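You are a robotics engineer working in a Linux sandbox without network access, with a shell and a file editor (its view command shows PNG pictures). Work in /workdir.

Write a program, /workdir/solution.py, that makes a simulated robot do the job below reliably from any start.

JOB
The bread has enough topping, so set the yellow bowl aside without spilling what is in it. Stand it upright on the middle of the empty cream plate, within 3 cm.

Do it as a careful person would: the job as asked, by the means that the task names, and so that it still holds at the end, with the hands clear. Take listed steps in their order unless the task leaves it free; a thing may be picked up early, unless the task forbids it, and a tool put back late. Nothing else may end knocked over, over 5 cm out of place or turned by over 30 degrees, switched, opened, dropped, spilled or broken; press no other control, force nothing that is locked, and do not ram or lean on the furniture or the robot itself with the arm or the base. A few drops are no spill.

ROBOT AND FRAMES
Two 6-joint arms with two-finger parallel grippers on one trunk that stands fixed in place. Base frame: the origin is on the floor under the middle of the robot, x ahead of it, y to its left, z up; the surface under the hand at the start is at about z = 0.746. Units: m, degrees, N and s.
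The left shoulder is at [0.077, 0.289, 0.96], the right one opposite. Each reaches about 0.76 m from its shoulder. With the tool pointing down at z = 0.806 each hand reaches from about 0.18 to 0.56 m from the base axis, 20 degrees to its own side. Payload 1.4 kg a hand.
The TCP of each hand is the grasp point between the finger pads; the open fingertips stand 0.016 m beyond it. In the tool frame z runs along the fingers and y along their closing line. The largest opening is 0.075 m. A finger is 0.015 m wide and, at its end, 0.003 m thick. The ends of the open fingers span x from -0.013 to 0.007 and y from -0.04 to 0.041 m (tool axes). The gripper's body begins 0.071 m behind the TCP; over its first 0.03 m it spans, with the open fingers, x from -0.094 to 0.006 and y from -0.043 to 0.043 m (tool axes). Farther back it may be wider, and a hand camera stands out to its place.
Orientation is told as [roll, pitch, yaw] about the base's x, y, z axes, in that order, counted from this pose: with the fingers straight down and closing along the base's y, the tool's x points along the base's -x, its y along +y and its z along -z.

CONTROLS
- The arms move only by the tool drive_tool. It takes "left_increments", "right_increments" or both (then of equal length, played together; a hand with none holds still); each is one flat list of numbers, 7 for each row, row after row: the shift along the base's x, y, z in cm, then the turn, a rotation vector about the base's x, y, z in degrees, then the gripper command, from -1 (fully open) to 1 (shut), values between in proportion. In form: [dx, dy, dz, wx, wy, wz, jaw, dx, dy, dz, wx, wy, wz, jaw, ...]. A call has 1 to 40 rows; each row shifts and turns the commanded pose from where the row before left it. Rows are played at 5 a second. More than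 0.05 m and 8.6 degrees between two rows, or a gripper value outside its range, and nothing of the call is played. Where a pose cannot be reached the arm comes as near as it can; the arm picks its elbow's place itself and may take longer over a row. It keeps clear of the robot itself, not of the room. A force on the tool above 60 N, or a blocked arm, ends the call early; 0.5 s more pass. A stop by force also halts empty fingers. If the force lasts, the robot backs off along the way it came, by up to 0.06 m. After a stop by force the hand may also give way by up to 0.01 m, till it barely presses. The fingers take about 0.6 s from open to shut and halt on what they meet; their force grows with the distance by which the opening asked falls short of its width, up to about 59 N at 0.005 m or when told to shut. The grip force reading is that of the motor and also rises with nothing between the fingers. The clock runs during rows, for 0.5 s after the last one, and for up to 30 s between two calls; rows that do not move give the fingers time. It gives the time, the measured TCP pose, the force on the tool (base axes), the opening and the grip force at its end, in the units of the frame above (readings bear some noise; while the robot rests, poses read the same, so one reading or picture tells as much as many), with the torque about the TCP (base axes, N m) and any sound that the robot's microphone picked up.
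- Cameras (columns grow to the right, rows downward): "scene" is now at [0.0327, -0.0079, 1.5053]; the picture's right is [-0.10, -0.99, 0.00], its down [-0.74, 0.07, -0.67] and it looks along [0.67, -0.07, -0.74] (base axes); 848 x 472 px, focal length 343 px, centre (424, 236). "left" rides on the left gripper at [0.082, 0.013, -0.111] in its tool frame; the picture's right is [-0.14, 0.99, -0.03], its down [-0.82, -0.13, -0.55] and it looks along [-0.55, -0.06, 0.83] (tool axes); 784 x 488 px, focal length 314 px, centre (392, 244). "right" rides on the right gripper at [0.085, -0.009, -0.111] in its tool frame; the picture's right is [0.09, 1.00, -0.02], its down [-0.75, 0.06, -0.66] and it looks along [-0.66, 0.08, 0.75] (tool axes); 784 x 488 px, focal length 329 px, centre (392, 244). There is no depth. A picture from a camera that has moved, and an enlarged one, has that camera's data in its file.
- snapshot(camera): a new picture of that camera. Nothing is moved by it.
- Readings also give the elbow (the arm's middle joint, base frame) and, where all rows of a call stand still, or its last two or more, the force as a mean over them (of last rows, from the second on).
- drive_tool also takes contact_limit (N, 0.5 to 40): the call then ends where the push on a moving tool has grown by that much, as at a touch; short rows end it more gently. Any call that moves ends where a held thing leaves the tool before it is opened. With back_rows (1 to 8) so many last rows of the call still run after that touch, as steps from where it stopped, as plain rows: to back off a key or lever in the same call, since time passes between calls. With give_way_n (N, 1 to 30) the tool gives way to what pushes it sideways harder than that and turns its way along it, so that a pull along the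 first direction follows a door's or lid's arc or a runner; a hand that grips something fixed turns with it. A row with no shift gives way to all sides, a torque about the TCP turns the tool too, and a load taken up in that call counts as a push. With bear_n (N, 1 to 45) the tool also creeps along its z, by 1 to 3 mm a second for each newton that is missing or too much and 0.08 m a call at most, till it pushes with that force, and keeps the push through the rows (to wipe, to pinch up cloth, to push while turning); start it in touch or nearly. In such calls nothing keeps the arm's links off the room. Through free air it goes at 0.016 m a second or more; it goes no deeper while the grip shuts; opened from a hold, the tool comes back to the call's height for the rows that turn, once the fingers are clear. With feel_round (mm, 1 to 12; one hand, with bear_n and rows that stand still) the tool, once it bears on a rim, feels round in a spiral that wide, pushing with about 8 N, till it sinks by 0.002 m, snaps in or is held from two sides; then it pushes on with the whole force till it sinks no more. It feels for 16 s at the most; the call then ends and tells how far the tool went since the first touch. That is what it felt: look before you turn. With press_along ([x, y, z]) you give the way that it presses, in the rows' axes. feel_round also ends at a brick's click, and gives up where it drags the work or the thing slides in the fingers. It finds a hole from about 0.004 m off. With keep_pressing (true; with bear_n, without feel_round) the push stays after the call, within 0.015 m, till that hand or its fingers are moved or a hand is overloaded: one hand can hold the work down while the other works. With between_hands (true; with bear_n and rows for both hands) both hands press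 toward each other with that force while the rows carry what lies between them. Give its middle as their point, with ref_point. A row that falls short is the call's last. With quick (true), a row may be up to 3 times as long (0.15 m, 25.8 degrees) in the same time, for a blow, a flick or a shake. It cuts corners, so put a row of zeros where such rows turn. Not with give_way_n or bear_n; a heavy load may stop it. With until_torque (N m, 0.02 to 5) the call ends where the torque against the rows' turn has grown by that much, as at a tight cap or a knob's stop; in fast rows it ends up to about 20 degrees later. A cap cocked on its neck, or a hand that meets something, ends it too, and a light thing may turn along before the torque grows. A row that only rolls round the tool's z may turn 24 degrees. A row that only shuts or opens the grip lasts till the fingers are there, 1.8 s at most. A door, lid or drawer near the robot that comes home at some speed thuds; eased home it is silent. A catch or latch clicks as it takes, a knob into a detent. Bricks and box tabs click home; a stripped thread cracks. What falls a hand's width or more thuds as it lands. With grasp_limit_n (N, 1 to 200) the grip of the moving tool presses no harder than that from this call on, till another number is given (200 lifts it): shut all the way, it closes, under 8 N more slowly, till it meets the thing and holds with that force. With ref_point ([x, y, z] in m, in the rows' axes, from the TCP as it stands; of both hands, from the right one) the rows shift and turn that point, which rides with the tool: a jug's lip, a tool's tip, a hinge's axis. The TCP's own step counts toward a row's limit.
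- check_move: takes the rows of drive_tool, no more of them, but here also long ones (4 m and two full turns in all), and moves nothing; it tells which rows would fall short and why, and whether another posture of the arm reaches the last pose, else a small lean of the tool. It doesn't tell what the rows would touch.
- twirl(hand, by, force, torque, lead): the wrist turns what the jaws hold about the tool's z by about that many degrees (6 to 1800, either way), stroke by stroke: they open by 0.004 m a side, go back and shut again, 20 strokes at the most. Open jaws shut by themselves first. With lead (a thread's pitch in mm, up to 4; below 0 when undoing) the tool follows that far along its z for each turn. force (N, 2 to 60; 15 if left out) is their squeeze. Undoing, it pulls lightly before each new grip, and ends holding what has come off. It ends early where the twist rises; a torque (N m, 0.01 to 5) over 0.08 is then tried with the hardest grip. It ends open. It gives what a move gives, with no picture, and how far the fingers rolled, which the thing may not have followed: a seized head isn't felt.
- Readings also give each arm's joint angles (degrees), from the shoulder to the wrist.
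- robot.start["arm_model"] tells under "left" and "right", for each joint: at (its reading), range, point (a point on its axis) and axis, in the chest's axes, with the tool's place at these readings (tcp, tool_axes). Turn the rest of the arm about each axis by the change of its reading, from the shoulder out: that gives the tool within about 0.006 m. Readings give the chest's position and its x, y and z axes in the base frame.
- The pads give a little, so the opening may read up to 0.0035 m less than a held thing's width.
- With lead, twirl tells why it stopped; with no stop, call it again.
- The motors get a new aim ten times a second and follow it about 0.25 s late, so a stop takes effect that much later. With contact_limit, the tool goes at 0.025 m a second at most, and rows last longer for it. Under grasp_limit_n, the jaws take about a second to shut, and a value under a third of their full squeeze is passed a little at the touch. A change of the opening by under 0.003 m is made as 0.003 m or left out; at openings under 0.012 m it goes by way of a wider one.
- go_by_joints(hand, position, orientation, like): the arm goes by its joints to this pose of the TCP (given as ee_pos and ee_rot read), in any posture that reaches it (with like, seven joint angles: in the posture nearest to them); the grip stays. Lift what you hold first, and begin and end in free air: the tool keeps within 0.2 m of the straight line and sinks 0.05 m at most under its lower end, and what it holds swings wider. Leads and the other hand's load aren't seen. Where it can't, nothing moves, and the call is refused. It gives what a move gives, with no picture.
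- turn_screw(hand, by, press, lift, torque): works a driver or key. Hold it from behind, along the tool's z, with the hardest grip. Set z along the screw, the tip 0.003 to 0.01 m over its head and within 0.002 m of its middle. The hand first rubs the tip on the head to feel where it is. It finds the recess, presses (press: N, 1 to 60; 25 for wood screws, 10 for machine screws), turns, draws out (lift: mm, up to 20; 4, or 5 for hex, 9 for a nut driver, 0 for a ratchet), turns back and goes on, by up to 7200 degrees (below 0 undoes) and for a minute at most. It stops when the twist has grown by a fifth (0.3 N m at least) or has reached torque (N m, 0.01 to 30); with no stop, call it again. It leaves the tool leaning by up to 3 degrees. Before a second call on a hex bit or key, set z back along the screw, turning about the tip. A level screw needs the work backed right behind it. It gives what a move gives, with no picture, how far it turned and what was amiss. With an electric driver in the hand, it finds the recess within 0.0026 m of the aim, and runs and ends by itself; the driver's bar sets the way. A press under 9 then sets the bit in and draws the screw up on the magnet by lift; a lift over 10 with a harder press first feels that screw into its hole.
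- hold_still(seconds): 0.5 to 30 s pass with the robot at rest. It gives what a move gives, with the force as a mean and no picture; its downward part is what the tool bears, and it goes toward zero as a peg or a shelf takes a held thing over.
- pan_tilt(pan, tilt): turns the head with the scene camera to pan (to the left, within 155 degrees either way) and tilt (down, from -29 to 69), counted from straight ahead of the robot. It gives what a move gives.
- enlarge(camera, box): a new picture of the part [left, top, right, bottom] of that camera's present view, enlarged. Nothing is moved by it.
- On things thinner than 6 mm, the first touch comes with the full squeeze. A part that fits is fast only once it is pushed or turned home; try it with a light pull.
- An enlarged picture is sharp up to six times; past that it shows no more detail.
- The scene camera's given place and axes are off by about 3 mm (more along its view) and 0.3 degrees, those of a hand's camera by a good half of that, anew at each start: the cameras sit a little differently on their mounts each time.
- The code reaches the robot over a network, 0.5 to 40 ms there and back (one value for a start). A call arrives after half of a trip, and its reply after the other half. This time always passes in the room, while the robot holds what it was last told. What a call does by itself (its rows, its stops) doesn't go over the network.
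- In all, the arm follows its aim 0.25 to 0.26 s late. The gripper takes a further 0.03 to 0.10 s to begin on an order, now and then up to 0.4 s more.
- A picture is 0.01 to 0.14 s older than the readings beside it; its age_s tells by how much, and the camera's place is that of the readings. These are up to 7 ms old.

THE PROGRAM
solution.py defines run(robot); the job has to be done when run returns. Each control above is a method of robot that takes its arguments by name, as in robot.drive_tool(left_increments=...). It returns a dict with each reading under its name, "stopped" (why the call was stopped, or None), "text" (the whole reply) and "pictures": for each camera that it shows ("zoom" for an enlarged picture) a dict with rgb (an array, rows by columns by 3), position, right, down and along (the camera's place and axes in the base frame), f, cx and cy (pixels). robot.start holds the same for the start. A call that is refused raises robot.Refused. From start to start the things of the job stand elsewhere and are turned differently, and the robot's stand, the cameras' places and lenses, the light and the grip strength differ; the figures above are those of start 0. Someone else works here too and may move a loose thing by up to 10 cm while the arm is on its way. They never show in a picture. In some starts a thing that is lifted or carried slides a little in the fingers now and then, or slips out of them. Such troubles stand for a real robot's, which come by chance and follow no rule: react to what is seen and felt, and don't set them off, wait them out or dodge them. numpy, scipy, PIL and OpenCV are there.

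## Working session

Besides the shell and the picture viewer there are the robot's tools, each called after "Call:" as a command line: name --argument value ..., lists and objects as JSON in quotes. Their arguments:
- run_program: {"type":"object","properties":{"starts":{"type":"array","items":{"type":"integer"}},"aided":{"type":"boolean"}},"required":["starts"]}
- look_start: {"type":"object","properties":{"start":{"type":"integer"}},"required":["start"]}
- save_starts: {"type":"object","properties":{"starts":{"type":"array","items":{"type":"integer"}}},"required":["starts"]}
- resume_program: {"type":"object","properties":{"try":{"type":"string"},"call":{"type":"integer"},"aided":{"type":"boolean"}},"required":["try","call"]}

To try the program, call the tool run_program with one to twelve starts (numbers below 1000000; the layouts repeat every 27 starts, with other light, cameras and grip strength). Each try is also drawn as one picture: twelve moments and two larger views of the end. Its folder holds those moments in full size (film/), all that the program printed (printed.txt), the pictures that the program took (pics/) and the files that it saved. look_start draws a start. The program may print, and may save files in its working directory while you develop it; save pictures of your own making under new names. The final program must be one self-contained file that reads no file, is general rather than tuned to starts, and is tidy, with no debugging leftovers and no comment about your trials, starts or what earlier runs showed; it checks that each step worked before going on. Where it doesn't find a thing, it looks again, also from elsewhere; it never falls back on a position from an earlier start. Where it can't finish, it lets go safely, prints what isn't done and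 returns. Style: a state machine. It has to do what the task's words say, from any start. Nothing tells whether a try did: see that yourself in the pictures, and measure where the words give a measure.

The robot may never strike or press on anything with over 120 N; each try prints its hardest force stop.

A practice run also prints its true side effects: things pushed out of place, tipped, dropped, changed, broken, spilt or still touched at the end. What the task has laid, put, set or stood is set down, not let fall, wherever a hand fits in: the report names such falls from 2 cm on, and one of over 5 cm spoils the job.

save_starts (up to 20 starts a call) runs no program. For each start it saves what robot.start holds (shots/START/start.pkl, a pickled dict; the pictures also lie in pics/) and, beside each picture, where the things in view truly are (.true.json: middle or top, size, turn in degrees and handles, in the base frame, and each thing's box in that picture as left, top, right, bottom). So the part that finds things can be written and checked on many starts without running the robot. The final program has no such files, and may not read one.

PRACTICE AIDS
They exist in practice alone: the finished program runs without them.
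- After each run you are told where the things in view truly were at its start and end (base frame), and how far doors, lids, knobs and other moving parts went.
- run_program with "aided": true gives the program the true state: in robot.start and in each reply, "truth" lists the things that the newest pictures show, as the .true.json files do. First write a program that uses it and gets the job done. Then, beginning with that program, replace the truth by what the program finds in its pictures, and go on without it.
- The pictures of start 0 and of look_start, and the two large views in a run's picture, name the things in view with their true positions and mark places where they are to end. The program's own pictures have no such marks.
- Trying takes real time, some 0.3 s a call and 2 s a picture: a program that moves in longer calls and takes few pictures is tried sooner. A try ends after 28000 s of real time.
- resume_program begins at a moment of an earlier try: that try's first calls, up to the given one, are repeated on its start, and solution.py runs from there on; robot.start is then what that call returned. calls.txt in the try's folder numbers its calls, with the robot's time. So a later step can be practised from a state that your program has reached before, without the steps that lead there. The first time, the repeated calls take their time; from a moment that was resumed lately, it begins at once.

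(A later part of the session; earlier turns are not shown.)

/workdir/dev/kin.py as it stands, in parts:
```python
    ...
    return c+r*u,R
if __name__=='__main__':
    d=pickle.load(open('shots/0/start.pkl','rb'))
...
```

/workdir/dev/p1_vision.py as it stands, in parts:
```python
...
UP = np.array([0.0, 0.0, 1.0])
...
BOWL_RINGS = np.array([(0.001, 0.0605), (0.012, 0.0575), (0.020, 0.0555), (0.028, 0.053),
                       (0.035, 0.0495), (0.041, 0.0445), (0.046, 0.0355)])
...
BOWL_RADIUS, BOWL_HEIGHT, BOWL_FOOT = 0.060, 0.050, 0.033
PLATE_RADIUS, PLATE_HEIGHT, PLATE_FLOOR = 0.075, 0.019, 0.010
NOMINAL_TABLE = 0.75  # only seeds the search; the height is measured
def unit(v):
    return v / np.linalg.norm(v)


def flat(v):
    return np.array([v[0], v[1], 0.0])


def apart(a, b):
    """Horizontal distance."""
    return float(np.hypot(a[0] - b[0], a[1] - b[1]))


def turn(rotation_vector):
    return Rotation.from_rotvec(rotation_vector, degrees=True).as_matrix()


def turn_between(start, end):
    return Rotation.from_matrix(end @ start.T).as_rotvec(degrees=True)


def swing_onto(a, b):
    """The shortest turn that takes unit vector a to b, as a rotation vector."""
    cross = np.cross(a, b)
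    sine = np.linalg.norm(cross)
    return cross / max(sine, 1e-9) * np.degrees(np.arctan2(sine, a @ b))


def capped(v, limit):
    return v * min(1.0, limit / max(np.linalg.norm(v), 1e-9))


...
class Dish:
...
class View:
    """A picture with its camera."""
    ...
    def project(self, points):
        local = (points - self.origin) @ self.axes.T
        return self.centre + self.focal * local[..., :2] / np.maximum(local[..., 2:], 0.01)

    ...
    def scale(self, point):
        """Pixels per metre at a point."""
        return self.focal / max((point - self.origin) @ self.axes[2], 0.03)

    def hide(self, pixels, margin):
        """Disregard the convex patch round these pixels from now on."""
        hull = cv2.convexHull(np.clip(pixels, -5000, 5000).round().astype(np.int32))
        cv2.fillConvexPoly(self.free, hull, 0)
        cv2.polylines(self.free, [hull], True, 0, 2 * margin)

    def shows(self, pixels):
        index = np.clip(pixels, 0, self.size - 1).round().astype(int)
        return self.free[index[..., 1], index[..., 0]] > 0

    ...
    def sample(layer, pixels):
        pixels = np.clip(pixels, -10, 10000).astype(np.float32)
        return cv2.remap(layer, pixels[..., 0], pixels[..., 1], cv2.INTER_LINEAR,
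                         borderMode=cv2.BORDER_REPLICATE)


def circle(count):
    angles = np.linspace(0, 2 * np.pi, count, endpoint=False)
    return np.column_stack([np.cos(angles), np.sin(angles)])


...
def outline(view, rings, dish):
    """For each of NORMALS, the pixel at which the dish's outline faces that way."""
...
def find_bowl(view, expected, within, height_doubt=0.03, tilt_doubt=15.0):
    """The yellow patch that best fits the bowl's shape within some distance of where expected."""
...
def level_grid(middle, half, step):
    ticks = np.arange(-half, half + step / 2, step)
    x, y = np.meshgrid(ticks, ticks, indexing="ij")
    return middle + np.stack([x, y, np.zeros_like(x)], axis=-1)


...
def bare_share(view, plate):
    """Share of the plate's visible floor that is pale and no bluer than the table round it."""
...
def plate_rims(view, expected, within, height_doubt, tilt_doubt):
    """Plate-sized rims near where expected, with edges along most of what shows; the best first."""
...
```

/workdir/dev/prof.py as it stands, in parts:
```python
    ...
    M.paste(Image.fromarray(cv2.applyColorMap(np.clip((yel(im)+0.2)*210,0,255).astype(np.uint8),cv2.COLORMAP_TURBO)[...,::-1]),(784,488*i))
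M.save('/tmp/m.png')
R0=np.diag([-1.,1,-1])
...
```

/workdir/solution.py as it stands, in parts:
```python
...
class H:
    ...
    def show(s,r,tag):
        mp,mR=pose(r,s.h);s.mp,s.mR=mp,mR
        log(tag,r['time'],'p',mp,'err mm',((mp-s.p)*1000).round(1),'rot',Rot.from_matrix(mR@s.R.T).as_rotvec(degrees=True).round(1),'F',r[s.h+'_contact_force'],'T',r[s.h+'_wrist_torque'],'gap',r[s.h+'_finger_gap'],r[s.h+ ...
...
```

```bash
cd /workdir; cat > dev/p2_arm.py <<'EOF'


class Clearance:
    """How far each place on the table is from anything that the head camera sees on it."""

    STEP, HALF = 0.005, 0.6

    def __init__(self, view, middle, ignore):
        self.grid = level_grid(middle, self.HALF, self.STEP)
        pixels = view.project(self.grid)
        top = view.sample(view.log_rgb, pixels)
        busy = cv2.morphologyEx(top, cv2.MORPH_GRADIENT, np.ones((3, 3), np.uint8)).max(axis=2) > 0.3
        busy &= view.shows(pixels)
        for dish in ignore:
            busy &= np.linalg.norm((self.grid - dish.rim)[..., :2], axis=2) > PLATE_RADIUS + 0.03
        self.distance = cv2.distanceTransform((~busy).astype(np.uint8), cv2.DIST_L2, 5) * self.STEP

    def at(self, point):
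        index = np.clip((point - self.grid[0, 0])[:2] / self.STEP, 0, len(self.grid) - 1)
        return float(self.distance[tuple(index.round().astype(int))])

    def route(self, start, end):
        """Corners of a way from start to end, bent toward the robot if things stand between."""
        wanted = min(BOWL_RADIUS, self.at(start), self.at(end)) - 0.01
        routes = [[end]] + [[(start + end) / 2 - [bend, 0, 0], end] for bend in (0.05, 0.10, 0.16)]

        def room(corners):
            legs = zip([start] + corners, corners)
            return min(wanted, *(self.at(p) for a, b in legs for p in np.linspace(a, b, 30)))

        return max(routes, key=room)


# ---------------------------------------------------------------- moving

FINGERS_DOWN = np.diag([-1.0, 1.0, -1.0])
FULL_OPENING = 0.075
ROW_TIME = 0.2
FAST, CARRYING, SLOW = 0.16, 0.08, 0.04  # speeds
PARK = {"left": np.array([0.25, 0.46, 0.98]), "right": np.array([0.25, -0.48, 0.98])}


class Interrupted(Exception):
    """A move ended early."""


class Linkage:
    """An arm's kinematics, to judge what it can reach."""

    def __init__(self, start, side):
        model = start["arm_model"][side]
        moving = [i for i, (low, high) in enumerate(model["range"]) if high > low]
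        chest, chest_axes = np.array(start["chest position"]), np.array(start["chest axes"])
        self.home = np.radians(model["at"])[moving]
        self.limits = np.radians(model["range"])[moving].T
        self.points = np.array(model["point"])[moving] @ chest_axes + chest
        self.axes = np.array([unit(a) for a in np.array(model["axis"])[moving] @ chest_axes])
        self.tcp = np.array(model["tcp"]) @ chest_axes + chest
        self.tool = Rotation.from_matrix((np.array(model["tool_axes"]) @ chest_axes).T).as_matrix()
        self.base = self.points[0]
        self.span = np.linalg.norm(np.diff(self.points[1:4], axis=0), axis=1).sum()

    def forward(self, joints):
        rotation, shift, points, axes = np.eye(3), np.zeros(3), [], []
        turns = Rotation.from_rotvec(self.axes * (joints - self.home)[:, None]).as_matrix()
        for point, axis, joint_turn in zip(self.points, self.axes, turns):
            points.append(rotation @ point + shift)
            axes.append(rotation @ axis)
            shift = shift + rotation @ (point - joint_turn @ point)
            rotation = rotation @ joint_turn
        return rotation @ self.tcp + shift, rotation @ self.tool, np.array(points), np.array(axes)

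    def reaches(self, position, rotation):
        """Whether the pose is reached with some travel to spare in each joint and in the stretch."""
        spare = np.radians(4)
        joints = self.home
        for _ in range(40):
            tcp, tool, points, axes = self.forward(joints)
            miss = np.append(position - tcp, 0.2 * np.radians(turn_between(tool, rotation)))
            if np.linalg.norm(miss) < 5e-4:
                return np.linalg.norm(points[3] - points[1]) < self.span - 0.010
            jacobian = np.vstack([np.cross(axes, tcp - points).T, 0.2 * axes.T])
            step = jacobian.T @ np.linalg.solve(jacobian @ jacobian.T + 1e-4 * np.eye(6), miss)
            joints = np.clip(joints + capped(step, 0.5), self.limits[0] + spare, self.limits[1] - spare)
        return False

    def bearing(self, point):
        return np.degrees(np.arctan2(point[1] - self.base[1], point[0] - self.base[0]))


class Hand:
    """One arm with its gripper and camera. Its rotations are true ones: as read, times `skew`."""

    def __init__(self, robot, side):
        self.robot, self.side = robot, side
        self.linkage = Linkage(robot.start, side)
        self.skew = np.eye(3)
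        self.read(robot.start)
        self.aim, self.aim_rotation = self.position, self.read_rotation
        self.opening = FULL_OPENING

    def read(self, reply):
        self.position = np.array(reply[self.side + "_ee_pos"])
        angles = reply[self.side + "_ee_rot"]
        self.read_rotation = Rotation.from_euler("xyz", angles, degrees=True).as_matrix() @ FINGERS_DOWN
        self.gap = reply[self.side + "_finger_gap"]

    @property
    def rotation(self):
        return self.read_rotation @ self.skew

    def play(self, steps):
        jaw = 1 - 2 * self.opening / FULL_OPENING
        for first in range(0, len(steps), 40):
            rows = [float(value) for step in steps[first:first + 40] for value in (*step, jaw)]
            reply = self.robot.drive_tool(**{self.side + "_increments": rows})
            self.read(reply)
            if reply["stopped"]:
                self.aim, self.aim_rotation = self.position, self.read_rotation
                raise Interrupted(reply["stopped"])

    def glide(self, position, rotation=None, speed=SLOW, rest=1):
        """Ease the commanded pose along a straight line; the tool turns as seen from the arm."""
        end_rotation = self.aim_rotation if rotation is None else rotation @ self.skew.T
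        local = turn(-self.linkage.bearing(self.aim) * UP) @ self.aim_rotation
        twist = turn_between(local, turn(-self.linkage.bearing(position) * UP) @ end_rotation)
        sweep = abs(self.linkage.bearing(position) - self.linkage.bearing(self.aim))
        count = int(np.ceil(max(np.linalg.norm(position - self.aim) / (speed * ROW_TIME),
                                (np.linalg.norm(twist) + sweep) / 5.0, 1)))
        start, steps = self.aim, []
        for t in np.linspace(0, 1, count + 1)[1:]:
            share = t * t * (3 - 2 * t)
            point = start + share * (position - start)
            tool = turn(self.linkage.bearing(point) * UP) @ turn(share * twist) @ local
            steps.append(np.append(100 * (point - self.aim), turn_between(self.aim_rotation, tool)))
            self.aim, self.aim_rotation = point, tool
        self.play(steps + [np.zeros(6)] * rest)

    def trim(self, position, tolerance):
        """Make up for what friction leaves the tool short of a position."""
        for _ in range(3):
            miss = position - self.position
            if np.linalg.norm(miss) > tolerance:
                self.glide(position + capped(self.aim + miss - position, 0.025))

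    def set_opening(self, opening, rows=4):
        self.opening = opening
        self.play([np.zeros(6)] * rows)

    def reaches(self, position, rotation):
        return self.linkage.reaches(position, rotation @ self.skew.T)

    def lean_to_reach(self, position, rotation, pivot, most, rises=(0.0,)):
        """The pose leaned outward about a pivot by the least angle that brings it within reach.

        Returns position, rotation and angle, or None.
        """
        sideways = np.cross(unit(flat(pivot - self.linkage.base)), UP)
        for angle in np.arange(0.0, most + 0.1, 1.5):
            lean = turn(angle * sideways)
            leaned = pivot + lean @ (position - pivot)
            if all(self.reaches(leaned + rise * UP, lean @ rotation) for rise in rises):
                return leaned, lean @ rotation, angle
        return None

    def look(self):
        """A picture from this hand, with the gripper masked out."""
        view = View(self.robot.snapshot(camera=self.side)["pictures"][self.side])
        correction = self.rotation @ self.read_rotation.T
        view.origin = self.position + correction @ (view.origin - self.position)
        view.axes = view.axes @ correction.T
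        finger = [(x, y + self.gap / 2, z) for z, xs, thick in FINGER for x in xs for y in (0, thick)]
        for part in (finger, np.multiply(finger, (1, -1, 1)), GRIPPER_BODY):
            view.hide(view.project(self.position + np.array(part) @ self.rotation.T), 7)
        return view

    def park(self):
        if np.linalg.norm(self.position - PARK[self.side]) > 0.04:
            self.glide(PARK[self.side], FINGERS_DOWN, FAST, rest=0)


# Sections of a finger in tool axes, (z, range of x, thickness), and the corners of the body.
FINGER = [(0.017, (-0.008, 0.005), 0.003), (-0.071, (-0.094, 0.006), 0.026)]
GRIPPER_BODY = [(x, y, z) for x in (-0.094, 0.006) for y in (-0.045, 0.045) for z in (-0.071, -0.15)]
EOF
cat > dev/p3_job.py <<'EOF'


# ---------------------------------------------------------------- the job

WALL_SLOPE = 12.0     # of the bowl's wall under the rim, from the vertical
WALL_RADIUS = 0.056   # of the middle of the wall where it is pinched
PINCH_DEPTH = 0.007   # of the TCP under the rim
STRADDLE = 0.036      # opening with which the fingers pass the wall
WALL_GAPS = (0.0015, 0.008)  # openings read while the wall alone is between the pads
CARRY_HEIGHT = 0.036  # of the bowl's underside over the table: just clear of the plate's rim
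SAG = 0.006           # by which a loaded hand stays under its command
LEG = 0.14            # longest stretch carried without a look at the bowl
CENTRED, ALLOWED = 0.018, 0.030
MAX_PICKS, MAX_STEPS = 8, 160


@dataclass
class Grip:
    """A way to pinch the wall on the side of the bowl that faces the arm."""
    swing: float   # lean of the fingers along the wall, which adds reach
    round: float   # place on the rim, counted from the point nearest the arm
    facing: int    # 1: the hand's camera looks to the left, -1: to the right

    def pose(self, hand, bowl):
        tilt = turn(swing_onto(UP, bowl.axis))
        frame = tilt @ turn((hand.linkage.bearing(bowl.rim) + 180 + self.facing * self.round) * UP)
        wall = np.array([[0, self.facing, 0], [self.facing, 0, 0], [0, 0, -1.0]])
        rotation = frame @ turn([0, WALL_SLOPE, 0]) @ wall @ turn([0, self.swing, 0])
        return bowl.rim + frame @ [WALL_RADIUS, 0, -PINCH_DEPTH], rotation


def foot_of(bowl):
    """The middle of the bowl's foot, at the height of its lowest point."""
    return bowl.rim - BOWL_HEIGHT * bowl.axis - BOWL_FOOT * np.sin(np.radians(bowl.tilt)) * UP


def standing_on(place):
    return Dish(place + BOWL_HEIGHT * UP, UP)


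class Job:
    """A state machine: each state is a method that returns the next one, or None at the end."""

    def __init__(self, robot):
        self.robot = robot
        self.hands = [Hand(robot, side) for side in ("left", "right")]
        self.hand = self.hands[0]
        self.head = None
        self.table = NOMINAL_TABLE
        self.bowl = self.plate = self.clearance = self.grip = None
        self.held = None      # the bowl in tool axes, while it is in the fingers
        self.place = None     # where its foot is to stand
        self.to_plate = False
        self.route = []
        self.picks = 0
        self.trouble = "it took too many steps"

    def run(self):
        state = self.survey
        for _ in range(MAX_STEPS):
            try:
                state = state()
            except (Interrupted, self.robot.Refused) as reason:
                print(f"A move ended early: {reason}")
                state = self.recover
            if state is None:
                return
        self.give_up()

    # -- looking

    def head_view(self, pan, tilt):
        if self.head != (pan, tilt):
            self.robot.pan_tilt(pan=pan, tilt=tilt)
            self.head = (pan, tilt)
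        return View(self.robot.snapshot(camera="scene")["pictures"]["scene"])

    def close_up(self, view, point):
        half = 0.13 * view.scale(point) * view.size / view.size[1]
        middle = np.clip(view.project(point), half, view.size - half)
        box = [int(value) for value in (*(middle - half), *(middle + half))]
        return View(self.robot.enlarge(camera="scene", box=box)["pictures"]["zoom"])

    def middle(self, height=0.0):
        """The middle of the area that the arms share."""
        return np.array([0.55, 0.0, self.table + height])

    def seek_bowl(self, view):
        rough = find_bowl(view, Dish(self.middle(BOWL_HEIGHT), UP), 0.6, 0.01, 3.0)
        return rough and find_bowl(self.close_up(view, rough.rim), rough, 0.08, 0.05)

    def seek_plate(self, view, bowl):
        view.hide(outline(view, BOWL_RINGS, bowl), 1)
        for rough in plate_rims(view, Dish(self.middle(PLATE_HEIGHT), UP), 0.55, 0.003, 1.0):
            if apart(rough.rim, bowl.rim) < PLATE_RADIUS + BOWL_RADIUS or bare_share(view, rough) > 0.85:
                close = self.close_up(view, rough.rim)
                close.hide(outline(close, BOWL_RINGS, bowl), 4)
                for plate in plate_rims(close, rough, 0.04, 0.01, 1.0):
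                    if plate.seen > 0.7 * plate.showing:
                        return plate
        return None

    def look_at_held(self):
        """Measure how the bowl sits in the fingers. Returns the picture, or None if it is lost."""
        hand = self.hand
        expected = Dish(hand.position + hand.rotation @ self.held.rim, hand.rotation @ self.held.axis)
        view = hand.look()
        self.bowl = find_bowl(view, expected, 0.08) or expected
        if hand.gap < WALL_GAPS[0]:
            return None
        self.held = Dish((self.bowl.rim - hand.position) @ hand.rotation, self.bowl.axis @ hand.rotation)
        view.hide(outline(view, BOWL_RINGS, self.bowl), 5)
        return view

    # -- planning

    @staticmethod
    def lean_needed(hand, grip, bowl):
        position, rotation = grip.pose(hand, bowl)
        reach = hand.lean_to_reach(position, rotation, position, 18, (0.0, 0.06))
        return reach[2] if reach else np.inf

    def best_grip(self, hands, place):
        """The least lean with which a hand takes the bowl to a place, with that hand and grip."""
        facing = 1 if place[1] > self.bowl.rim[1] - 0.05 else -1
        options = []
        for hand in hands:
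            stretch = max(apart(point, hand.linkage.base) for point in (self.bowl.rim, place))
            for grip in (Grip(10, 5, facing), Grip(18, 15, facing), Grip(25, 20, facing)):
                lean = max(self.lean_needed(hand, grip, bowl) for bowl in (self.bowl, standing_on(place)))
                options.append((lean + 0.05 * grip.swing + stretch, lean, hand, grip))
        return min(options, key=lambda option: option[0])[1:]

    def plate_floor(self):
        return flat(self.plate.rim) + (self.table + PLATE_FLOOR) * UP

    def handover_place(self):
        """A free place on the table that both hands reach."""
        def merit(place):
            room = self.clearance.at(place)
            if self.plate:
                room = min(room, apart(place, self.plate.rim) - PLATE_RADIUS)
            stretch = max(apart(place, hand.linkage.base) for hand in self.hands)
            return 10 * min(room, 0.10) - 3 * max(stretch, 0.57) - 0.5 * apart(place, self.bowl.rim)

        return max(level_grid(self.middle() - [0.06, 0, 0], 0.09, 0.015).reshape(-1, 3), key=merit)

    def carrying_pose(self, foot):
        """The tool's pose that holds the bowl as level as reach allows, its foot at a point."""
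        rotation = self.grip.pose(self.hand, standing_on(foot))[1]
        rotation = turn(capped(swing_onto(rotation @ self.held.axis, UP), 25)) @ rotation
        position = foot - foot_of(Dish(rotation @ self.held.rim, rotation @ self.held.axis))
        reach = self.hand.lean_to_reach(position, rotation, foot, 21)
        return reach and (reach[0] + BOWL_FOOT * np.sin(np.radians(reach[2])) * UP, reach[1])

    # -- states

    def survey(self):
        """Clear the view, find both dishes and judge whether the job is done."""
        for hand in sorted(self.hands, key=lambda other: other is not self.hand):
            hand.park()
        for pan, tilt in ((0, 54), (0, 46), (18, 58), (-18, 58)):
            view = self.head_view(pan, tilt)
            self.bowl = self.seek_bowl(view)
            self.plate = self.bowl and self.seek_plate(view, self.bowl)
            if self.plate:
                break
        else:
            return self.fail("the cream plate" if self.bowl else "the yellow bowl" + " was not found")
        offset = apart(foot_of(self.bowl), self.plate.rim)
        print(f"The bowl stands {100 * offset:.1f} cm from the plate's middle.")
        if self.bowl.tilt < 5:
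            self.bowl.axis = UP
            if apart(self.bowl.rim, self.plate.rim) < CENTRED:
                print("Done: the bowl stands upright on the middle of the plate.")
                return None
        if self.picks == 0:
            self.table = (self.bowl.rim[2] - BOWL_HEIGHT + self.plate.rim[2] - PLATE_HEIGHT) / 2
        self.clearance = Clearance(view, self.middle(), (self.bowl, self.plate))
        return self.plan

    def plan(self):
        """Choose the hand, its grip and where it takes the bowl."""
        self.picks += 1
        if self.picks > MAX_PICKS:
            return self.fail("repeated attempts did not bring the bowl there")
        self.place, self.to_plate = self.plate_floor(), True
        lean, self.hand, self.grip = self.best_grip(self.hands, self.place)
        if lean > 5:
            half_way = self.handover_place()
            first_lean, hand, grip = self.best_grip(self.hands, half_way)
            if first_lean < lean and apart(half_way, self.bowl.rim) > 0.04:
                lean, self.hand, self.grip = first_lean, hand, grip
                self.place, self.to_plate = half_way, False
        if np.isinf(lean):
            return self.fail("the bowl or the plate is out of reach")
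        return self.approach

    def approach(self):
        """Bring the fingers down astride the wall in stages, looking at the bowl after each."""
        hand = self.hand
        hand.opening = STRADDLE
        for rise, back, speed in ((0.075, 0.03, FAST), (0.04, 0.0, SLOW), (0.0, 0.0, SLOW)):
            position, rotation = self.grip.pose(hand, self.bowl)
            reach = hand.lean_to_reach(position, rotation, position, 24, (0.0, 0.06))
            if not reach:
                return self.withdraw
            goal = position + rise * UP + back * flat(reach[1][:, 0])
            hand.glide(goal, reach[1], speed)
            hand.trim(goal, 0.02 if back else 0.004)
            seen = find_bowl(hand.look(), self.bowl, 0.15)
            if not seen or apart(seen.rim, self.bowl.rim) > (0.035 if back else 0.012):
                print("The bowl is not where it was.")
                return self.withdraw
            # The bowl's axis is known, so any lean that the hand sees in it is the hand's own.
            correction = turn(capped(swing_onto(seen.axis, self.bowl.axis), 8))
            hand.skew = hand.read_rotation.T @ correction @ hand.rotation
            self.bowl.rim = hand.position + correction @ (seen.rim - hand.position)
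        hand.trim(self.grip.pose(hand, self.bowl)[0], 0.003)
        if apart(self.bowl.rim, self.plate.rim) > PLATE_RADIUS + BOWL_RADIUS:
            self.table = self.bowl.rim[2] - BOWL_HEIGHT
        return self.pinch

    def pinch(self):
        """Shut on the wall and check that it alone is between the pads."""
        hand = self.hand
        for opening in (0.022, 0.013):
            hand.set_opening(opening, 1)
        hand.set_opening(0.0)
        self.held = Dish((self.bowl.rim - hand.position) @ hand.rotation, self.bowl.axis @ hand.rotation)
        if not self.look_at_held() or hand.gap > WALL_GAPS[1]:
            print("The fingers did not get a clean hold of the wall.")
            return self.release
        start = foot_of(self.bowl)
        self.route = [start] + self.clearance.route(start, self.place)
        return self.carry

    def carry(self):
        """Lift the bowl or take it one stretch farther, then check how it sits."""
        hand, here = self.hand, flat(foot_of(self.bowl))
        way = flat(self.route[0]) - here
        legs = np.ceil(np.linalg.norm(way) / LEG + 1e-6)
        pose = self.carrying_pose(here + way / legs + (self.table + CARRY_HEIGHT) * UP)
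        if not pose:
            return self.redirect
        hand.glide(pose[0] + SAG * UP, pose[1], CARRYING if np.linalg.norm(way) > 0.03 else SLOW)
        hand.trim(flat(hand.position) + pose[0][2] * UP, 0.007)
        if not self.look_at_held():
            return self.recover
        if legs == 1:
            self.route.pop(0)
        if self.route:
            return self.carry
        return self.align if self.to_plate else self.lower

    def align(self):
        """Check with the hand's camera that the plate lies under the bowl."""
        view = self.look_at_held()
        if not view:
            return self.recover
        rims = plate_rims(view, Dish(flat(self.place) + (self.table + PLATE_HEIGHT) * UP, UP), 0.12, 0.004, 1.5)
        return self.lower

    def redirect(self):
        return self.fail("redirect")

    def lower(self):
        """Go down in small steps until the hand no longer follows: the bowl then rests."""
        hand = self.hand
        floor = self.table + (PLATE_FLOOR if self.to_plate else 0.0)
        pose = self.carrying_pose(flat(self.place) + floor * UP)
        if not pose:
            return self.redirect
        position, rotation = pose
        hand.glide(position + 0.012 * UP, rotation)
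        if not self.look_at_held():
            return self.recover
        hand.glide(hand.aim + capped(flat(self.place - foot_of(self.bowl)), 0.01) - 0.003 * UP, rest=0)
        least_lag = hand.position[2] - hand.aim[2]
        while hand.aim[2] > position[2] - 0.03:
            hand.glide(hand.aim - 0.003 * UP, rest=0)
            lag = hand.position[2] - hand.aim[2]
            least_lag = min(least_lag, lag)
            if lag > max(least_lag, 0.0) + (0.006 if hand.position[2] < position[2] + 0.008 else 0.015):
                break
        return self.release

    def release(self):
        """Open slowly, so that the bowl settles between the fingers."""
        for opening in (0.013, 0.022, STRADDLE):
            self.hand.set_opening(opening, 2)
        self.held = None
        return self.withdraw

    def withdraw(self):
        """Rise off the bowl, with the wall kept midway between the fingers."""
        hand = self.hand
        goal = flat(hand.position) + max(hand.position[2], self.table + 0.125) * UP
        if hand.position[2] < self.table + 0.09:
            bowl = find_bowl(hand.look(), self.bowl, 0.05)
            if bowl:
                spoke = flat(hand.position - bowl.rim)
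                goal += capped(WALL_RADIUS * unit(spoke) - spoke, 0.01)
            hand.glide(flat(goal) + (hand.position[2] + 0.008) * UP, rest=0)
        reach = hand.lean_to_reach(goal, hand.rotation, goal, 15)
        hand.glide(goal, reach and reach[1], rest=0)
        return self.survey

    def recover(self):
        """After a stop or a slip, go on from what the fingers and the camera tell."""
        self.hand.read(self.robot.hold_still(seconds=1.0))
        if self.held and self.look_at_held():
            self.route = [foot_of(self.bowl)] + (self.route or [self.place])
            return self.carry
        if self.held:
            print("The bowl has slipped out of the fingers.")
            self.held = None
        return self.withdraw

    def fail(self, trouble):
        self.trouble = trouble
        return self.give_up

    def give_up(self):
        print(f"Not done: the bowl is not on the middle of the plate; {self.trouble}.")


def run(robot):
    Job(robot).run()
EOF
cat > dev/p4_dev.py <<'EOF'


# ==== development wrapper
import pickle as _pk, functools as _ft
np.set_printoptions(precision=4,suppress=True,linewidth=220)
_LOG=open('log.txt','w');_REC=[];_T={}
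def _log(*a): print(*a,file=_LOG,flush=True)
def _mm(v): return (np.asarray(v)*1000).round().astype(int).tolist()
def _d(d): return 'None' if d is None else f'{_mm(d.rim)} t{d.tilt:.1f} s{d.seen:.2f}'+(f'/{d.showing:.2f}' if hasattr(d,'showing') else '')
class _Spy:
    def __init__(s,r): s._r=r;s.start=r.start;s.Refused=r.Refused;s.n=0;s.job=None
    def __getattr__(s,name):
        f=getattr(s._r,name)
        def g(**kw):
            s.n+=1;r=f(**kw)
            if name=='drive_tool':
                h=[x for x in s.job.hands if x.side+'_increments' in kw][0];k=h.side
                p=np.array(r[k+'_ee_pos'])
                extra=[l for l in r['text'].split('\n') if not l.startswith(('left','right','chest','head','time'))]
                _log(f'  #{s.n} {r["time"]} {k[0]} n{len(kw[k+"_increments"])//7} p',_mm(p),'lag',_mm(p-h.aim),'F',np.round(r[k+'_contact_force']).astype(int).tolist(),'gap',r[k+'_finger_gap'],r[k+'_grip_force'],'q',np.round(r[k+'_joint angles']).astype(int).tolist()[3:],r['stopped'] or '',*extra)
            elif name in('snapshot','enlarge'):
                _T.clear();_T.update({t['name']:t for t in r.get('truth',[]) if t['name'] in('yellow bowl','plate')})
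                _log(f'  #{s.n}',name,kw['camera'],*[f"| {n[-5:]} {_mm(t['centre'])} t{t['tilt']} y{t['yaw']}" for n,t in _T.items()])
                s.pic=list(r['pictures'].values())[0];s.cam=kw['camera']
            else: _log(f'  #{s.n}',name,kw)
            return r
        return g
def run(robot):
    spy=_Spy(robot);job=spy.job=Job(spy);G=globals()
    def wrapf(name,show):
        f=G[name]
        def g(view,*a,**k):
            import copy
            args=[(x.rim.copy(),x.axis.copy()) if isinstance(x,Dish) else x for x in a]
            r=f(view,*a,**k);_log('     ',name,show(r))
            _REC.append(dict(fn=name,n=spy.n,cam=spy.cam,state=spy.state,pic={k:(cv2.imencode('.png',v)[1] if k=='rgb' else v) for k,v in spy.pic.items()},origin=view.origin,axes=view.axes,free=cv2.imencode('.png',view.free)[1],args=args,truth=dict(_T),tcp=job.hand.position,R=job.hand.rotation,gap=job.hand.gap))
            return r
        G[name]=g
    wrapf('find_bowl',_d);wrapf('plate_rims',lambda r:' ; '.join(_d(x) for x in r[:3]))
    for name in 'survey plan approach pinch lift carry align redirect lower release withdraw recover give_up'.split():
        if hasattr(job,name):
            def mk(f,name):
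                def g():
                    spy.state=name;_log(name.upper())
                    r=f()
                    if name=='plan': _log('   PLAN',job.hand.side,job.grip,'place',_mm(job.place),job.to_plate,'table',round(job.table,4))
                    if name=='approach': _log('   SKEW',Rotation.from_matrix(job.hand.skew).as_rotvec(degrees=True).round(1),'table',round(job.table,4))
                    if job.held is not None: _log('   HELD',_mm(job.held.rim),job.held.axis.round(2),'depth',round(1000*job.held.rim@job.held.axis,1))
                    return r
                return g
            setattr(job,name,mk(getattr(job,name),name))
    if '_hook' in G: G['_hook'](job,spy)
    try: job.run()
    finally: _pk.dump(_REC,open('rec.pkl','wb'))
EOF
cat > dev/build.sh <<'EOF'
#!/bin/bash
cd /workdir; cat dev/p1_vision.py dev/p2_arm.py dev/p3_job.py > dev/final.py
if [ "$1" = dev ]; then cat dev/final.py dev/p4_dev.py $2 > solution.py; else cp dev/final.py solution.py; fi
python3 -m py_compile solution.py
EOF
chmod +x dev/build.sh; dev/build.sh dev
```

```text
(no output)
```

Call:
run_program --starts '[4]' --aided true

```text
start 4: the program ran to its end; ended at 70 s after 61 calls; force stops 0; side effects: chip bowl was pushed out of place; picture: runs/005_start4/film.png
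truly, at the start (base frame, m): yellow bowl middle [0.476, -0.155, 0.776], turned -175.0 degrees; plate middle [0.624, 0.153, 0.76], turned 164.0 degrees; chocolate chip middle [0.453, -0.13, 0.773], turned -110.0 degrees; chocolate chip middle [0.462, -0.119, 0.767], turned 148.0 degrees; chocolate chip middle [0.45, -0.129, 0.763], turned 6.0 degrees; chocolate chip middle [0.461, -0.135, 0.77], turned -18.0 degrees; chocolate chip middle [0.473, -0.127, 0.76], turned 90.0 degrees; chocolate chip middle [0.461, -0.139, 0.76], turned 145.0 degrees; chocolate chip middle [0.452, -0.147, 0.763], turned 71.0 degrees; chocolate chip middle [0.484, -0.127, 0.761], turned -135.0 degrees; chocolate chip middle [0.464, -0.146, 0.76], turned -117.0 degrees; chocolate chip middle [0.49, -0.138, 0.76], turned -110.0 degrees; chocolate chip middle [0.477, -0.151, 0.76], turned 97.0 degrees; chocolate chip middle [0.471, -0.162, 0.76], turned -178.0 degrees; chocolate chip middle [0.506, -0.149, 0.761], turned -118.0 degrees; chocolate chip middle [0.493, -0.163, 0.76], turned -175.0 degrees
truly, at the end (base frame, m): yellow bowl middle [0.615, 0.148, 0.786], turned -134.0 degrees; plate middle [0.624, 0.153, 0.76], turned 164.0 degrees; pink bowl middle [0.526, 0.651, 0.776], turned -91.0 degrees
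The bowl stands 34.1 cm from the plate's middle.
The bowl stands 1.1 cm from the plate's middle.
Done: the bowl stands upright on the middle of the plate.
```

```bash
cd /workdir; d=$(ls -d runs/* | tail -1); echo $d; cat $d/log.txt
```

```text
runs/005_start4
SURVEY
  #1 6.8 l n31 p [249, 459, 979] lag [-1, -1, -1] F [-2, -3, -3] gap 0.0749 0.1 q [103, 75, 90, -34] 
  #2 7.7 r n2 p [251, -480, 983] lag [1, 0, 3] F [0, 1, 1] gap 0.0749 0.0 q [99, 76, 90, -37] 
  #3 pan_tilt {'pan': 0, 'tilt': 54}
  #4 snapshot scene |  bowl [476, -155, 776] t0 y-175.0 | plate [624, 153, 760] t0 y164.0
      find_bowl [509, -169, 756] t4.2 s0.99
  #5 enlarge scene |  bowl [476, -155, 776] t0 y-175.0 | plate [624, 153, 760] t0 y164.0
      find_bowl [475, -156, 804] t0.3 s0.94
      plate_rims [630, 153, 760] t3.9 s0.86/1.00
  #6 enlarge scene |  bowl [476, -155, 776] t0 y-175.0 | plate [624, 153, 760] t0 y164.0
      plate_rims [623, 152, 774] t0.4 s0.93/1.00
PLAN
   PLAN left Grip(swing=10, round=5, facing=1) place [623, 152, 764] True table 0.7545
APPROACH
  #7 18.4 l n40 p [406, -111, 881] lag [-7, 28, 9] F [4, -3, 2] gap 0.0359 0.0 q [48, 64, 80, 84] 
  #8 20.3 l n7 p [414, -139, 876] lag [1, 0, 5] F [-5, 5, -1] gap 0.0359 0.1 q [33, 70, 80, 91] 
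  #9 snapshot left |  bowl [476, -155, 776] t0 y-175.0 | plate [624, 153, 760] t0 y164.0
      find_bowl [474, -155, 798] t2.5 s0.64
  #10 22.5 l n8 p [436, -122, 842] lag [0, -3, 8] F [0, 0, 1] gap 0.0359 0.0 q [41, 61, 79, 88] 
  #11 23.7 l n3 p [435, -118, 830] lag [0, -2, 5] F [1, -1, 2] gap 0.0359 0.0 q [44, 59, 79, 88] 
  #12 snapshot left |  bowl [476, -155, 776] t0 y-175.0 | plate [624, 153, 760] t0 y164.0
      find_bowl [477, -152, 802] t1.6 s0.78
  #13 25.3 l n5 p [436, -117, 805] lag [2, -3, 11] F [-1, 0, 2] gap 0.0359 0.0 q [50, 53, 79, 88] 
  #14 26.4 l n3 p [434, -113, 791] lag [1, -3, 7] F [0, -1, 2] gap 0.0359 0.1 q [53, 50, 79, 88] 
  #15 snapshot left |  bowl [476, -155, 776] t0 y-175.0 | plate [624, 153, 760] t0 y164.0
      find_bowl [476, -152, 801] t0.2 s0.62
  #16 27.5 l n2 p [435, -113, 791] lag [2, -2, 4] F [-2, 2, 0] gap 0.0359 0.0 q [53, 50, 79, 88] 
  #17 28.4 l n2 p [433, -112, 791] lag [0, 0, 0] F [-4, 4, 0] gap 0.0359 0.1 q [53, 51, 79, 88] 
  #18 29.3 l n2 p [435, -115, 797] lag [1, -1, 3] F [-6, 4, 0] gap 0.0359 0.0 q [51, 52, 79, 88] 
   SKEW [ 0.9 -1.2  0.4] table 0.7513
PINCH
  #19 30.3 l n1 p [435, -114, 797] lag [1, -1, 3] F [0, 0, 1] gap 0.0221 0.1 q [51, 52, 79, 88] 
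  #20 31.2 l n1 p [435, -114, 797] lag [1, -1, 3] F [-3, 2, 0] gap 0.013 0.1 q [51, 52, 79, 88] 
  #21 32.7 l n4 p [435, -115, 797] lag [1, -1, 3] F [0, 0, 0] gap 0.0047 53.4 q [51, 52, 79, 88] 
  #22 snapshot left |  bowl [482, -152, 782] t7 y-168.0 | plate [624, 153, 760] t0 y164.0
      find_bowl [488, -151, 802] t5.5 s0.63
   HELD [-9, -63, 9] [ 0.14 -0.15 -0.98] depth -0.5
CARRY
  #23 35.0 l n8 p [434, -116, 843] lag [-1, 1, 1] F [-6, 5, -1] gap 0.0047 54.0 q [35, 68, 80, 89] 
  #24 snapshot left |  bowl [482, -152, 825] t4 y-167.0 | plate [624, 153, 760] t0 y164.0
      find_bowl [488, -154, 844] t3.5 s0.60
   HELD [-9, -64, 11] [ 0.17 -0.14 -0.98] depth -3.3
CARRY
  #25 37.2 l n8 p [473, -24, 835] lag [-2, 1, -11] F [3, -2, -3] gap 0.0047 54.0 q [50, 65, 80, 89] 
  #26 snapshot left |  bowl [522, -51, 811] t4 y-157.0 | plate [624, 153, 760] t0 y164.0
      find_bowl [523, -48, 838] t3.7 s0.63
   HELD [-7, -55, 3] [ 0.1  -0.12 -0.99] depth 3.5
CARRY
  #27 39.5 l n8 p [514, 63, 830] lag [-5, -1, -10] F [3, -2, -2] gap 0.0047 53.5 q [56, 63, 83, 89] 
  #28 snapshot left |  bowl [568, 47, 807] t3 y-146.0 | plate [624, 153, 760] t0 y164.0
      find_bowl [575, 48, 829] t4.6 s0.56
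   HELD [-9, -62, 7] [ 0.11 -0.17 -0.98] depth 3.1
CARRY
  #29 41.7 l n8 p [554, 154, 829] lag [-6, 0, -12] F [-6, 0, -2] gap 0.0047 54.4 q [60, 58, 83, 89] 
  #30 snapshot left |  bowl [610, 150, 808] t1 y-135.0 | plate [624, 153, 760] t0 y164.0
      find_bowl [621, 151, 824] t4.0 s0.61
   HELD [-10, -66, 13] [ 0.16 -0.15 -0.97] depth -4.4
ALIGN
  #31 snapshot left |  bowl [610, 150, 808] t1 y-135.0 | plate [624, 153, 760] t0 y164.0
      find_bowl [622, 151, 823] t4.1 s0.60
      plate_rims [623, 153, 771] t0.4 s0.46/0.46 ; [641, 172, 769] t0.4 s0.19/0.19
   HELD [-11, -66, 14] [ 0.17 -0.14 -0.98] depth -6.5
LOWER
  #32 43.1 l n3 p [553, 154, 832] lag [-1, -1, 3] F [-7, 0, 1] gap 0.0047 54.0 q [60, 58, 79, 89] 
  #33 snapshot left |  bowl [610, 149, 811] t4 y-135.0 | plate [624, 153, 760] t0 y164.0
      find_bowl [620, 150, 827] t0.9 s0.60
  #34 44.0 l n1 p [554, 155, 827] lag [-3, -1, 0] F [-2, 0, -1] gap 0.0047 54.0 q [60, 58, 79, 88] 
  #35 44.7 l n1 p [555, 155, 826] lag [-3, -1, 3] F [-3, -1, 1] gap 0.0047 54.2 q [60, 58, 79, 88] 
  #36 45.4 l n1 p [555, 155, 824] lag [-2, -1, 3] F [-2, 0, 0] gap 0.0047 53.5 q [60, 58, 79, 88] 
  #37 46.2 l n1 p [556, 155, 821] lag [-1, -1, 3] F [-2, 0, 1] gap 0.0047 54.2 q [60, 57, 79, 88] 
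  #38 46.9 l n1 p [556, 155, 819] lag [-1, -1, 4] F [1, 0, 0] gap 0.0047 54.0 q [60, 56, 79, 88] 
  #39 47.6 l n1 p [557, 155, 817] lag [0, -2, 6] F [0, 1, 1] gap 0.0047 53.6 q [60, 56, 79, 88] 
  #40 48.4 l n1 p [557, 155, 813] lag [-1, -1, 5] F [-5, 0, 1] gap 0.0047 54.5 q [61, 56, 79, 88] 
  #41 49.1 l n1 p [557, 155, 810] lag [-1, -2, 5] F [-1, -1, 1] gap 0.0047 53.9 q [61, 55, 79, 88] 
  #42 49.9 l n1 p [558, 154, 809] lag [1, -2, 6] F [0, -2, 1] gap 0.0047 54.3 q [61, 54, 79, 88] 
   HELD [-10, -65, 13] [ 0.16 -0.15 -0.97] depth -4.3
RELEASE
  #43 51.2 l n2 p [558, 154, 809] lag [1, -2, 6] F [-1, -1, 1] gap 0.0127 0.0 q [61, 54, 79, 88] 
  #44 52.3 l n2 p [558, 154, 809] lag [1, -2, 6] F [-2, -1, 1] gap 0.0216 0.1 q [61, 54, 79, 88] 
  #45 53.5 l n2 p [558, 154, 809] lag [1, -3, 6] F [-4, 0, 1] gap 0.0356 0.1 q [61, 54, 79, 89] 
WITHDRAW
  #46 snapshot left |  bowl [615, 148, 786] t0 y-134.0 | plate [624, 153, 760] t0 y164.0
      find_bowl [613, 148, 811] t0.5 s0.73
  #47 54.6 l n2 p [556, 154, 814] lag [-2, 0, -4] F [6, -1, 0] gap 0.0356 0.0 q [60, 56, 79, 88] 
  #48 56.7 l n8 p [555, 153, 866] lag [-3, -1, -10] F [-2, 0, -2] gap 0.0356 0.1 q [51, 68, 79, 89] 
SURVEY
  #49 65.1 l n39 p [252, 458, 978] lag [3, -2, -1] F [2, 0, 0] gap 0.0356 0.1 q [102, 75, 91, -32] 
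  #50 snapshot scene |  bowl [615, 148, 786] t0 y-134.0 | plate [624, 153, 760] t0 y164.0
      find_bowl [649, 155, 769] t3.6 s0.88
  #51 enlarge scene |  bowl [615, 148, 786] t0 y-134.0 | plate [624, 153, 760] t0 y164.0
      find_bowl [611, 146, 817] t0.7 s0.91
      plate_rims 
  #52 pan_tilt {'pan': 0, 'tilt': 46}
  #53 snapshot scene |  bowl [615, 148, 786] t0 y-134.0 | plate [624, 153, 760] t0 y164.0
      find_bowl [656, 157, 765] t1.4 s0.74
  #54 enlarge scene |  bowl [615, 148, 786] t0 y-134.0 | plate [624, 153, 760] t0 y164.0
      find_bowl [612, 146, 816] t0.7 s0.96
      plate_rims 
  #55 pan_tilt {'pan': 18, 'tilt': 58}
  #56 snapshot scene |  bowl [615, 148, 786] t0 y-134.0 | plate [624, 153, 760] t0 y164.0
      find_bowl [637, 151, 783] t4.4 s0.78
  #57 enlarge scene |  bowl [615, 148, 786] t0 y-134.0 | plate [624, 153, 760] t0 y164.0
      find_bowl [614, 147, 815] t0.2 s0.96
      plate_rims 
  #58 pan_tilt {'pan': -18, 'tilt': 58}
  #59 snapshot scene |  bowl [615, 148, 786] t0 y-134.0 | plate [624, 153, 760] t0 y164.0
      find_bowl [653, 159, 767] t1.9 s0.72
  #60 enlarge scene |  bowl [615, 148, 786] t0 y-134.0 | plate [624, 153, 760] t0 y164.0
      find_bowl [612, 147, 815] t0.4 s0.91
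      plate_rims [622, 154, 770] t0.4 s0.49/0.69
  #61 enlarge scene |  bowl [615, 148, 786] t0 y-134.0 | plate [624, 153, 760] t0 y164.0
      plate_rims [622, 152, 775] t0.4 s0.69/0.71
```

View /workdir/runs/005_start4/film.png

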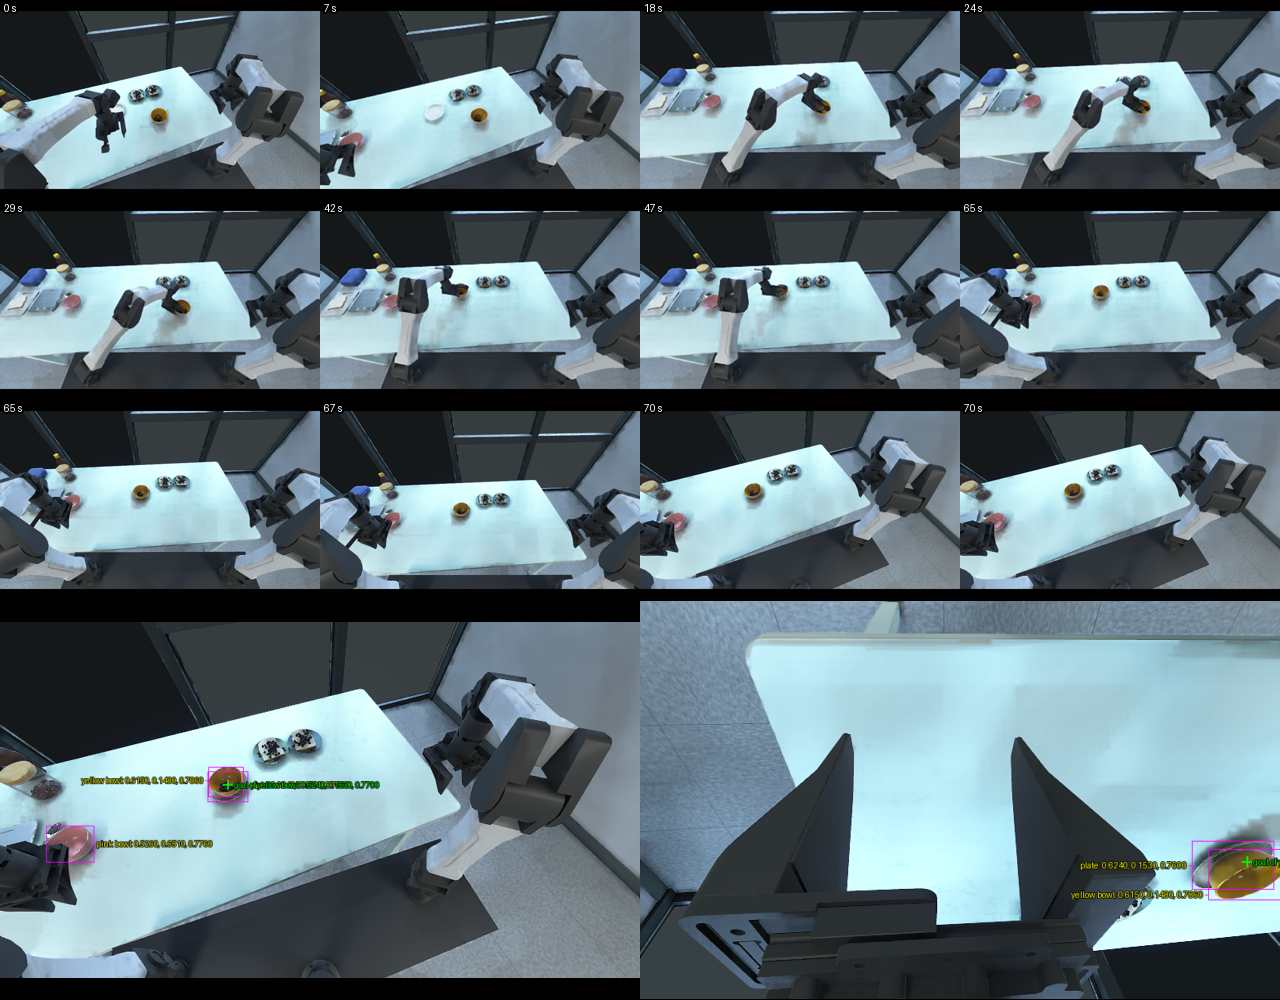

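```bash
cd /workdir; cat > dev/rec.py <<'EOF'
import sys,pickle,importlib;sys.path.insert(0,'/workdir/dev')
import numpy as np,cv2
import final as F
from PIL import Image
def load(d): return pickle.load(open(d+'/rec.pkl','rb'))
def view(r):
    p=dict(r['pic']);p['rgb']=cv2.imdecode(p['rgb'],1);v=F.View(p);v.origin=r['origin'];v.axes=r['axes'];v.free=cv2.imdecode(r['free'],0);v.raw=p['rgb'];return v
def args(r): return [F.Dish(*a) if isinstance(a,tuple) else a for a in r['args']]
def draw(v,items,text=''):
    im=v.raw.copy()
    cs,_=cv2.findContours(v.free,cv2.RETR_LIST,cv2.CHAIN_APPROX_NONE);cv2.drawContours(im,cs,-1,(0,255,255),1)
    for rings,d,col in items:
        if d is not None:
            for p in F.outline(v,rings,d): cv2.circle(im,tuple(int(x) for x in p.round()),1,col,-1)
    cv2.putText(im,text,(5,20),0,0.6,(255,0,255),2);return im
def sheet(ims,cols=2,scale=1,fn='/tmp/m.png'):
    w,h=max(i.shape[1] for i in ims),max(i.shape[0] for i in ims)
    M=Image.new('RGB',(w*cols,h*((len(ims)+cols-1)//cols)))
    for i,im in enumerate(ims): M.paste(Image.fromarray(im),(w*(i%cols),h*(i//cols)))
    M.resize((int(M.width*scale),int(M.height*scale)),Image.LANCZOS).save(fn)
if __name__=='__main__':
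    ims=[]
    for spec in sys.argv[1:]:
        d,ns=spec.split(':');R=load('/workdir/runs/'+d)
        for n in ns.split(','):
            items=[]
            for r in R:
                if r['n']==int(n):
                    v=view(r)
                    if r['fn']=='find_bowl': items.append((F.BOWL_RINGS,F.find_bowl(v,*args(r)),(255,0,0)))
                    else: items+=[(F.PLATE_RINGS,p,(0,255,0)) for p in F.plate_rims(v,*args(r))[:1]]
            ims.append(draw(v,items,d+' '+n))
    sheet(ims,2,1 if len(ims)<=2 else 0.75)
EOF
python3 dev/rec.py 005_start4:15,31
```

```text
(no output)
```

View /tmp/m.png

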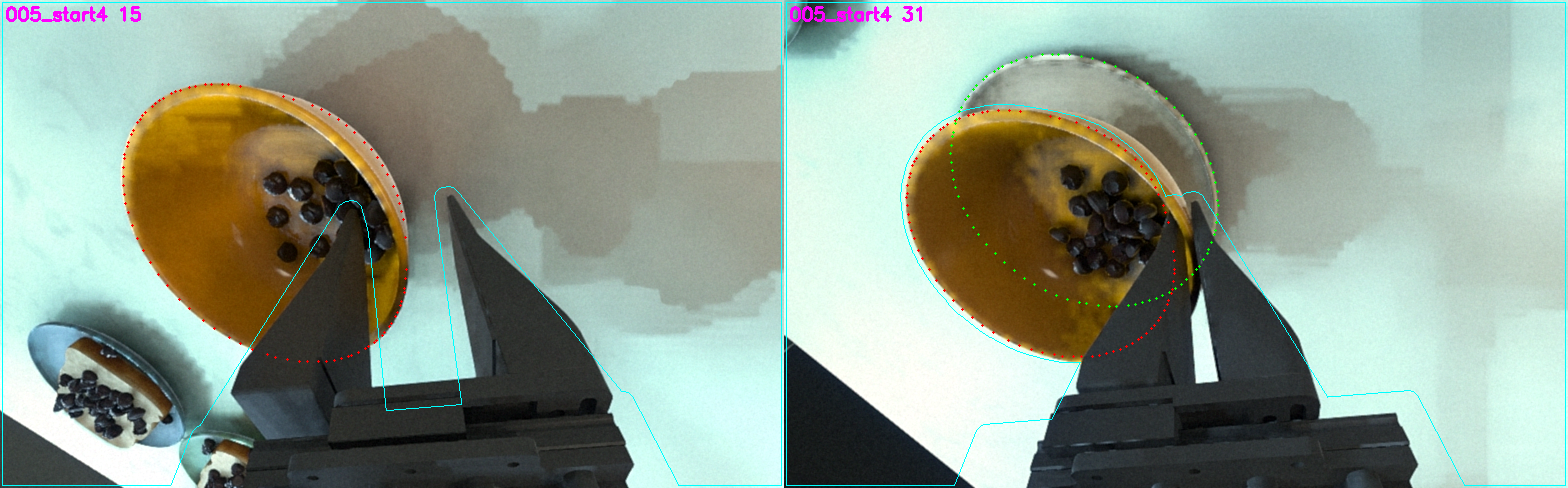

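```bash
cd /workdir; python3 -c "
from PIL import Image,ImageChops
a=Image.open('runs/005_start4/pics/004_scene.png').convert('RGB');b=Image.open('runs/005_start4/pics/050_scene.png').convert('RGB')
M=Image.new('RGB',(1200,900))
for i,x in enumerate((a,b)): M.paste(x.crop((0,90,600,315)).resize((1200,450),Image.LANCZOS),(0,450*i))
M.save('/tmp/m.png')"
```

```text
Traceback (most recent call last):
  File "<string>", line 3, in <module>
    a=Image.open('runs/005_start4/pics/004_scene.png').convert('RGB');b=Image.open('runs/005_start4/pics/050_scene.png').convert('RGB')
      ~~~~~~~~~~^^^^^^^^^^^^^^^^^^^^^^^^^^^^^^^^^^^^^^
FileNotFoundError: [Errno 2] No such file or directory: 'runs/005_start4/pics/004_scene.png'
```

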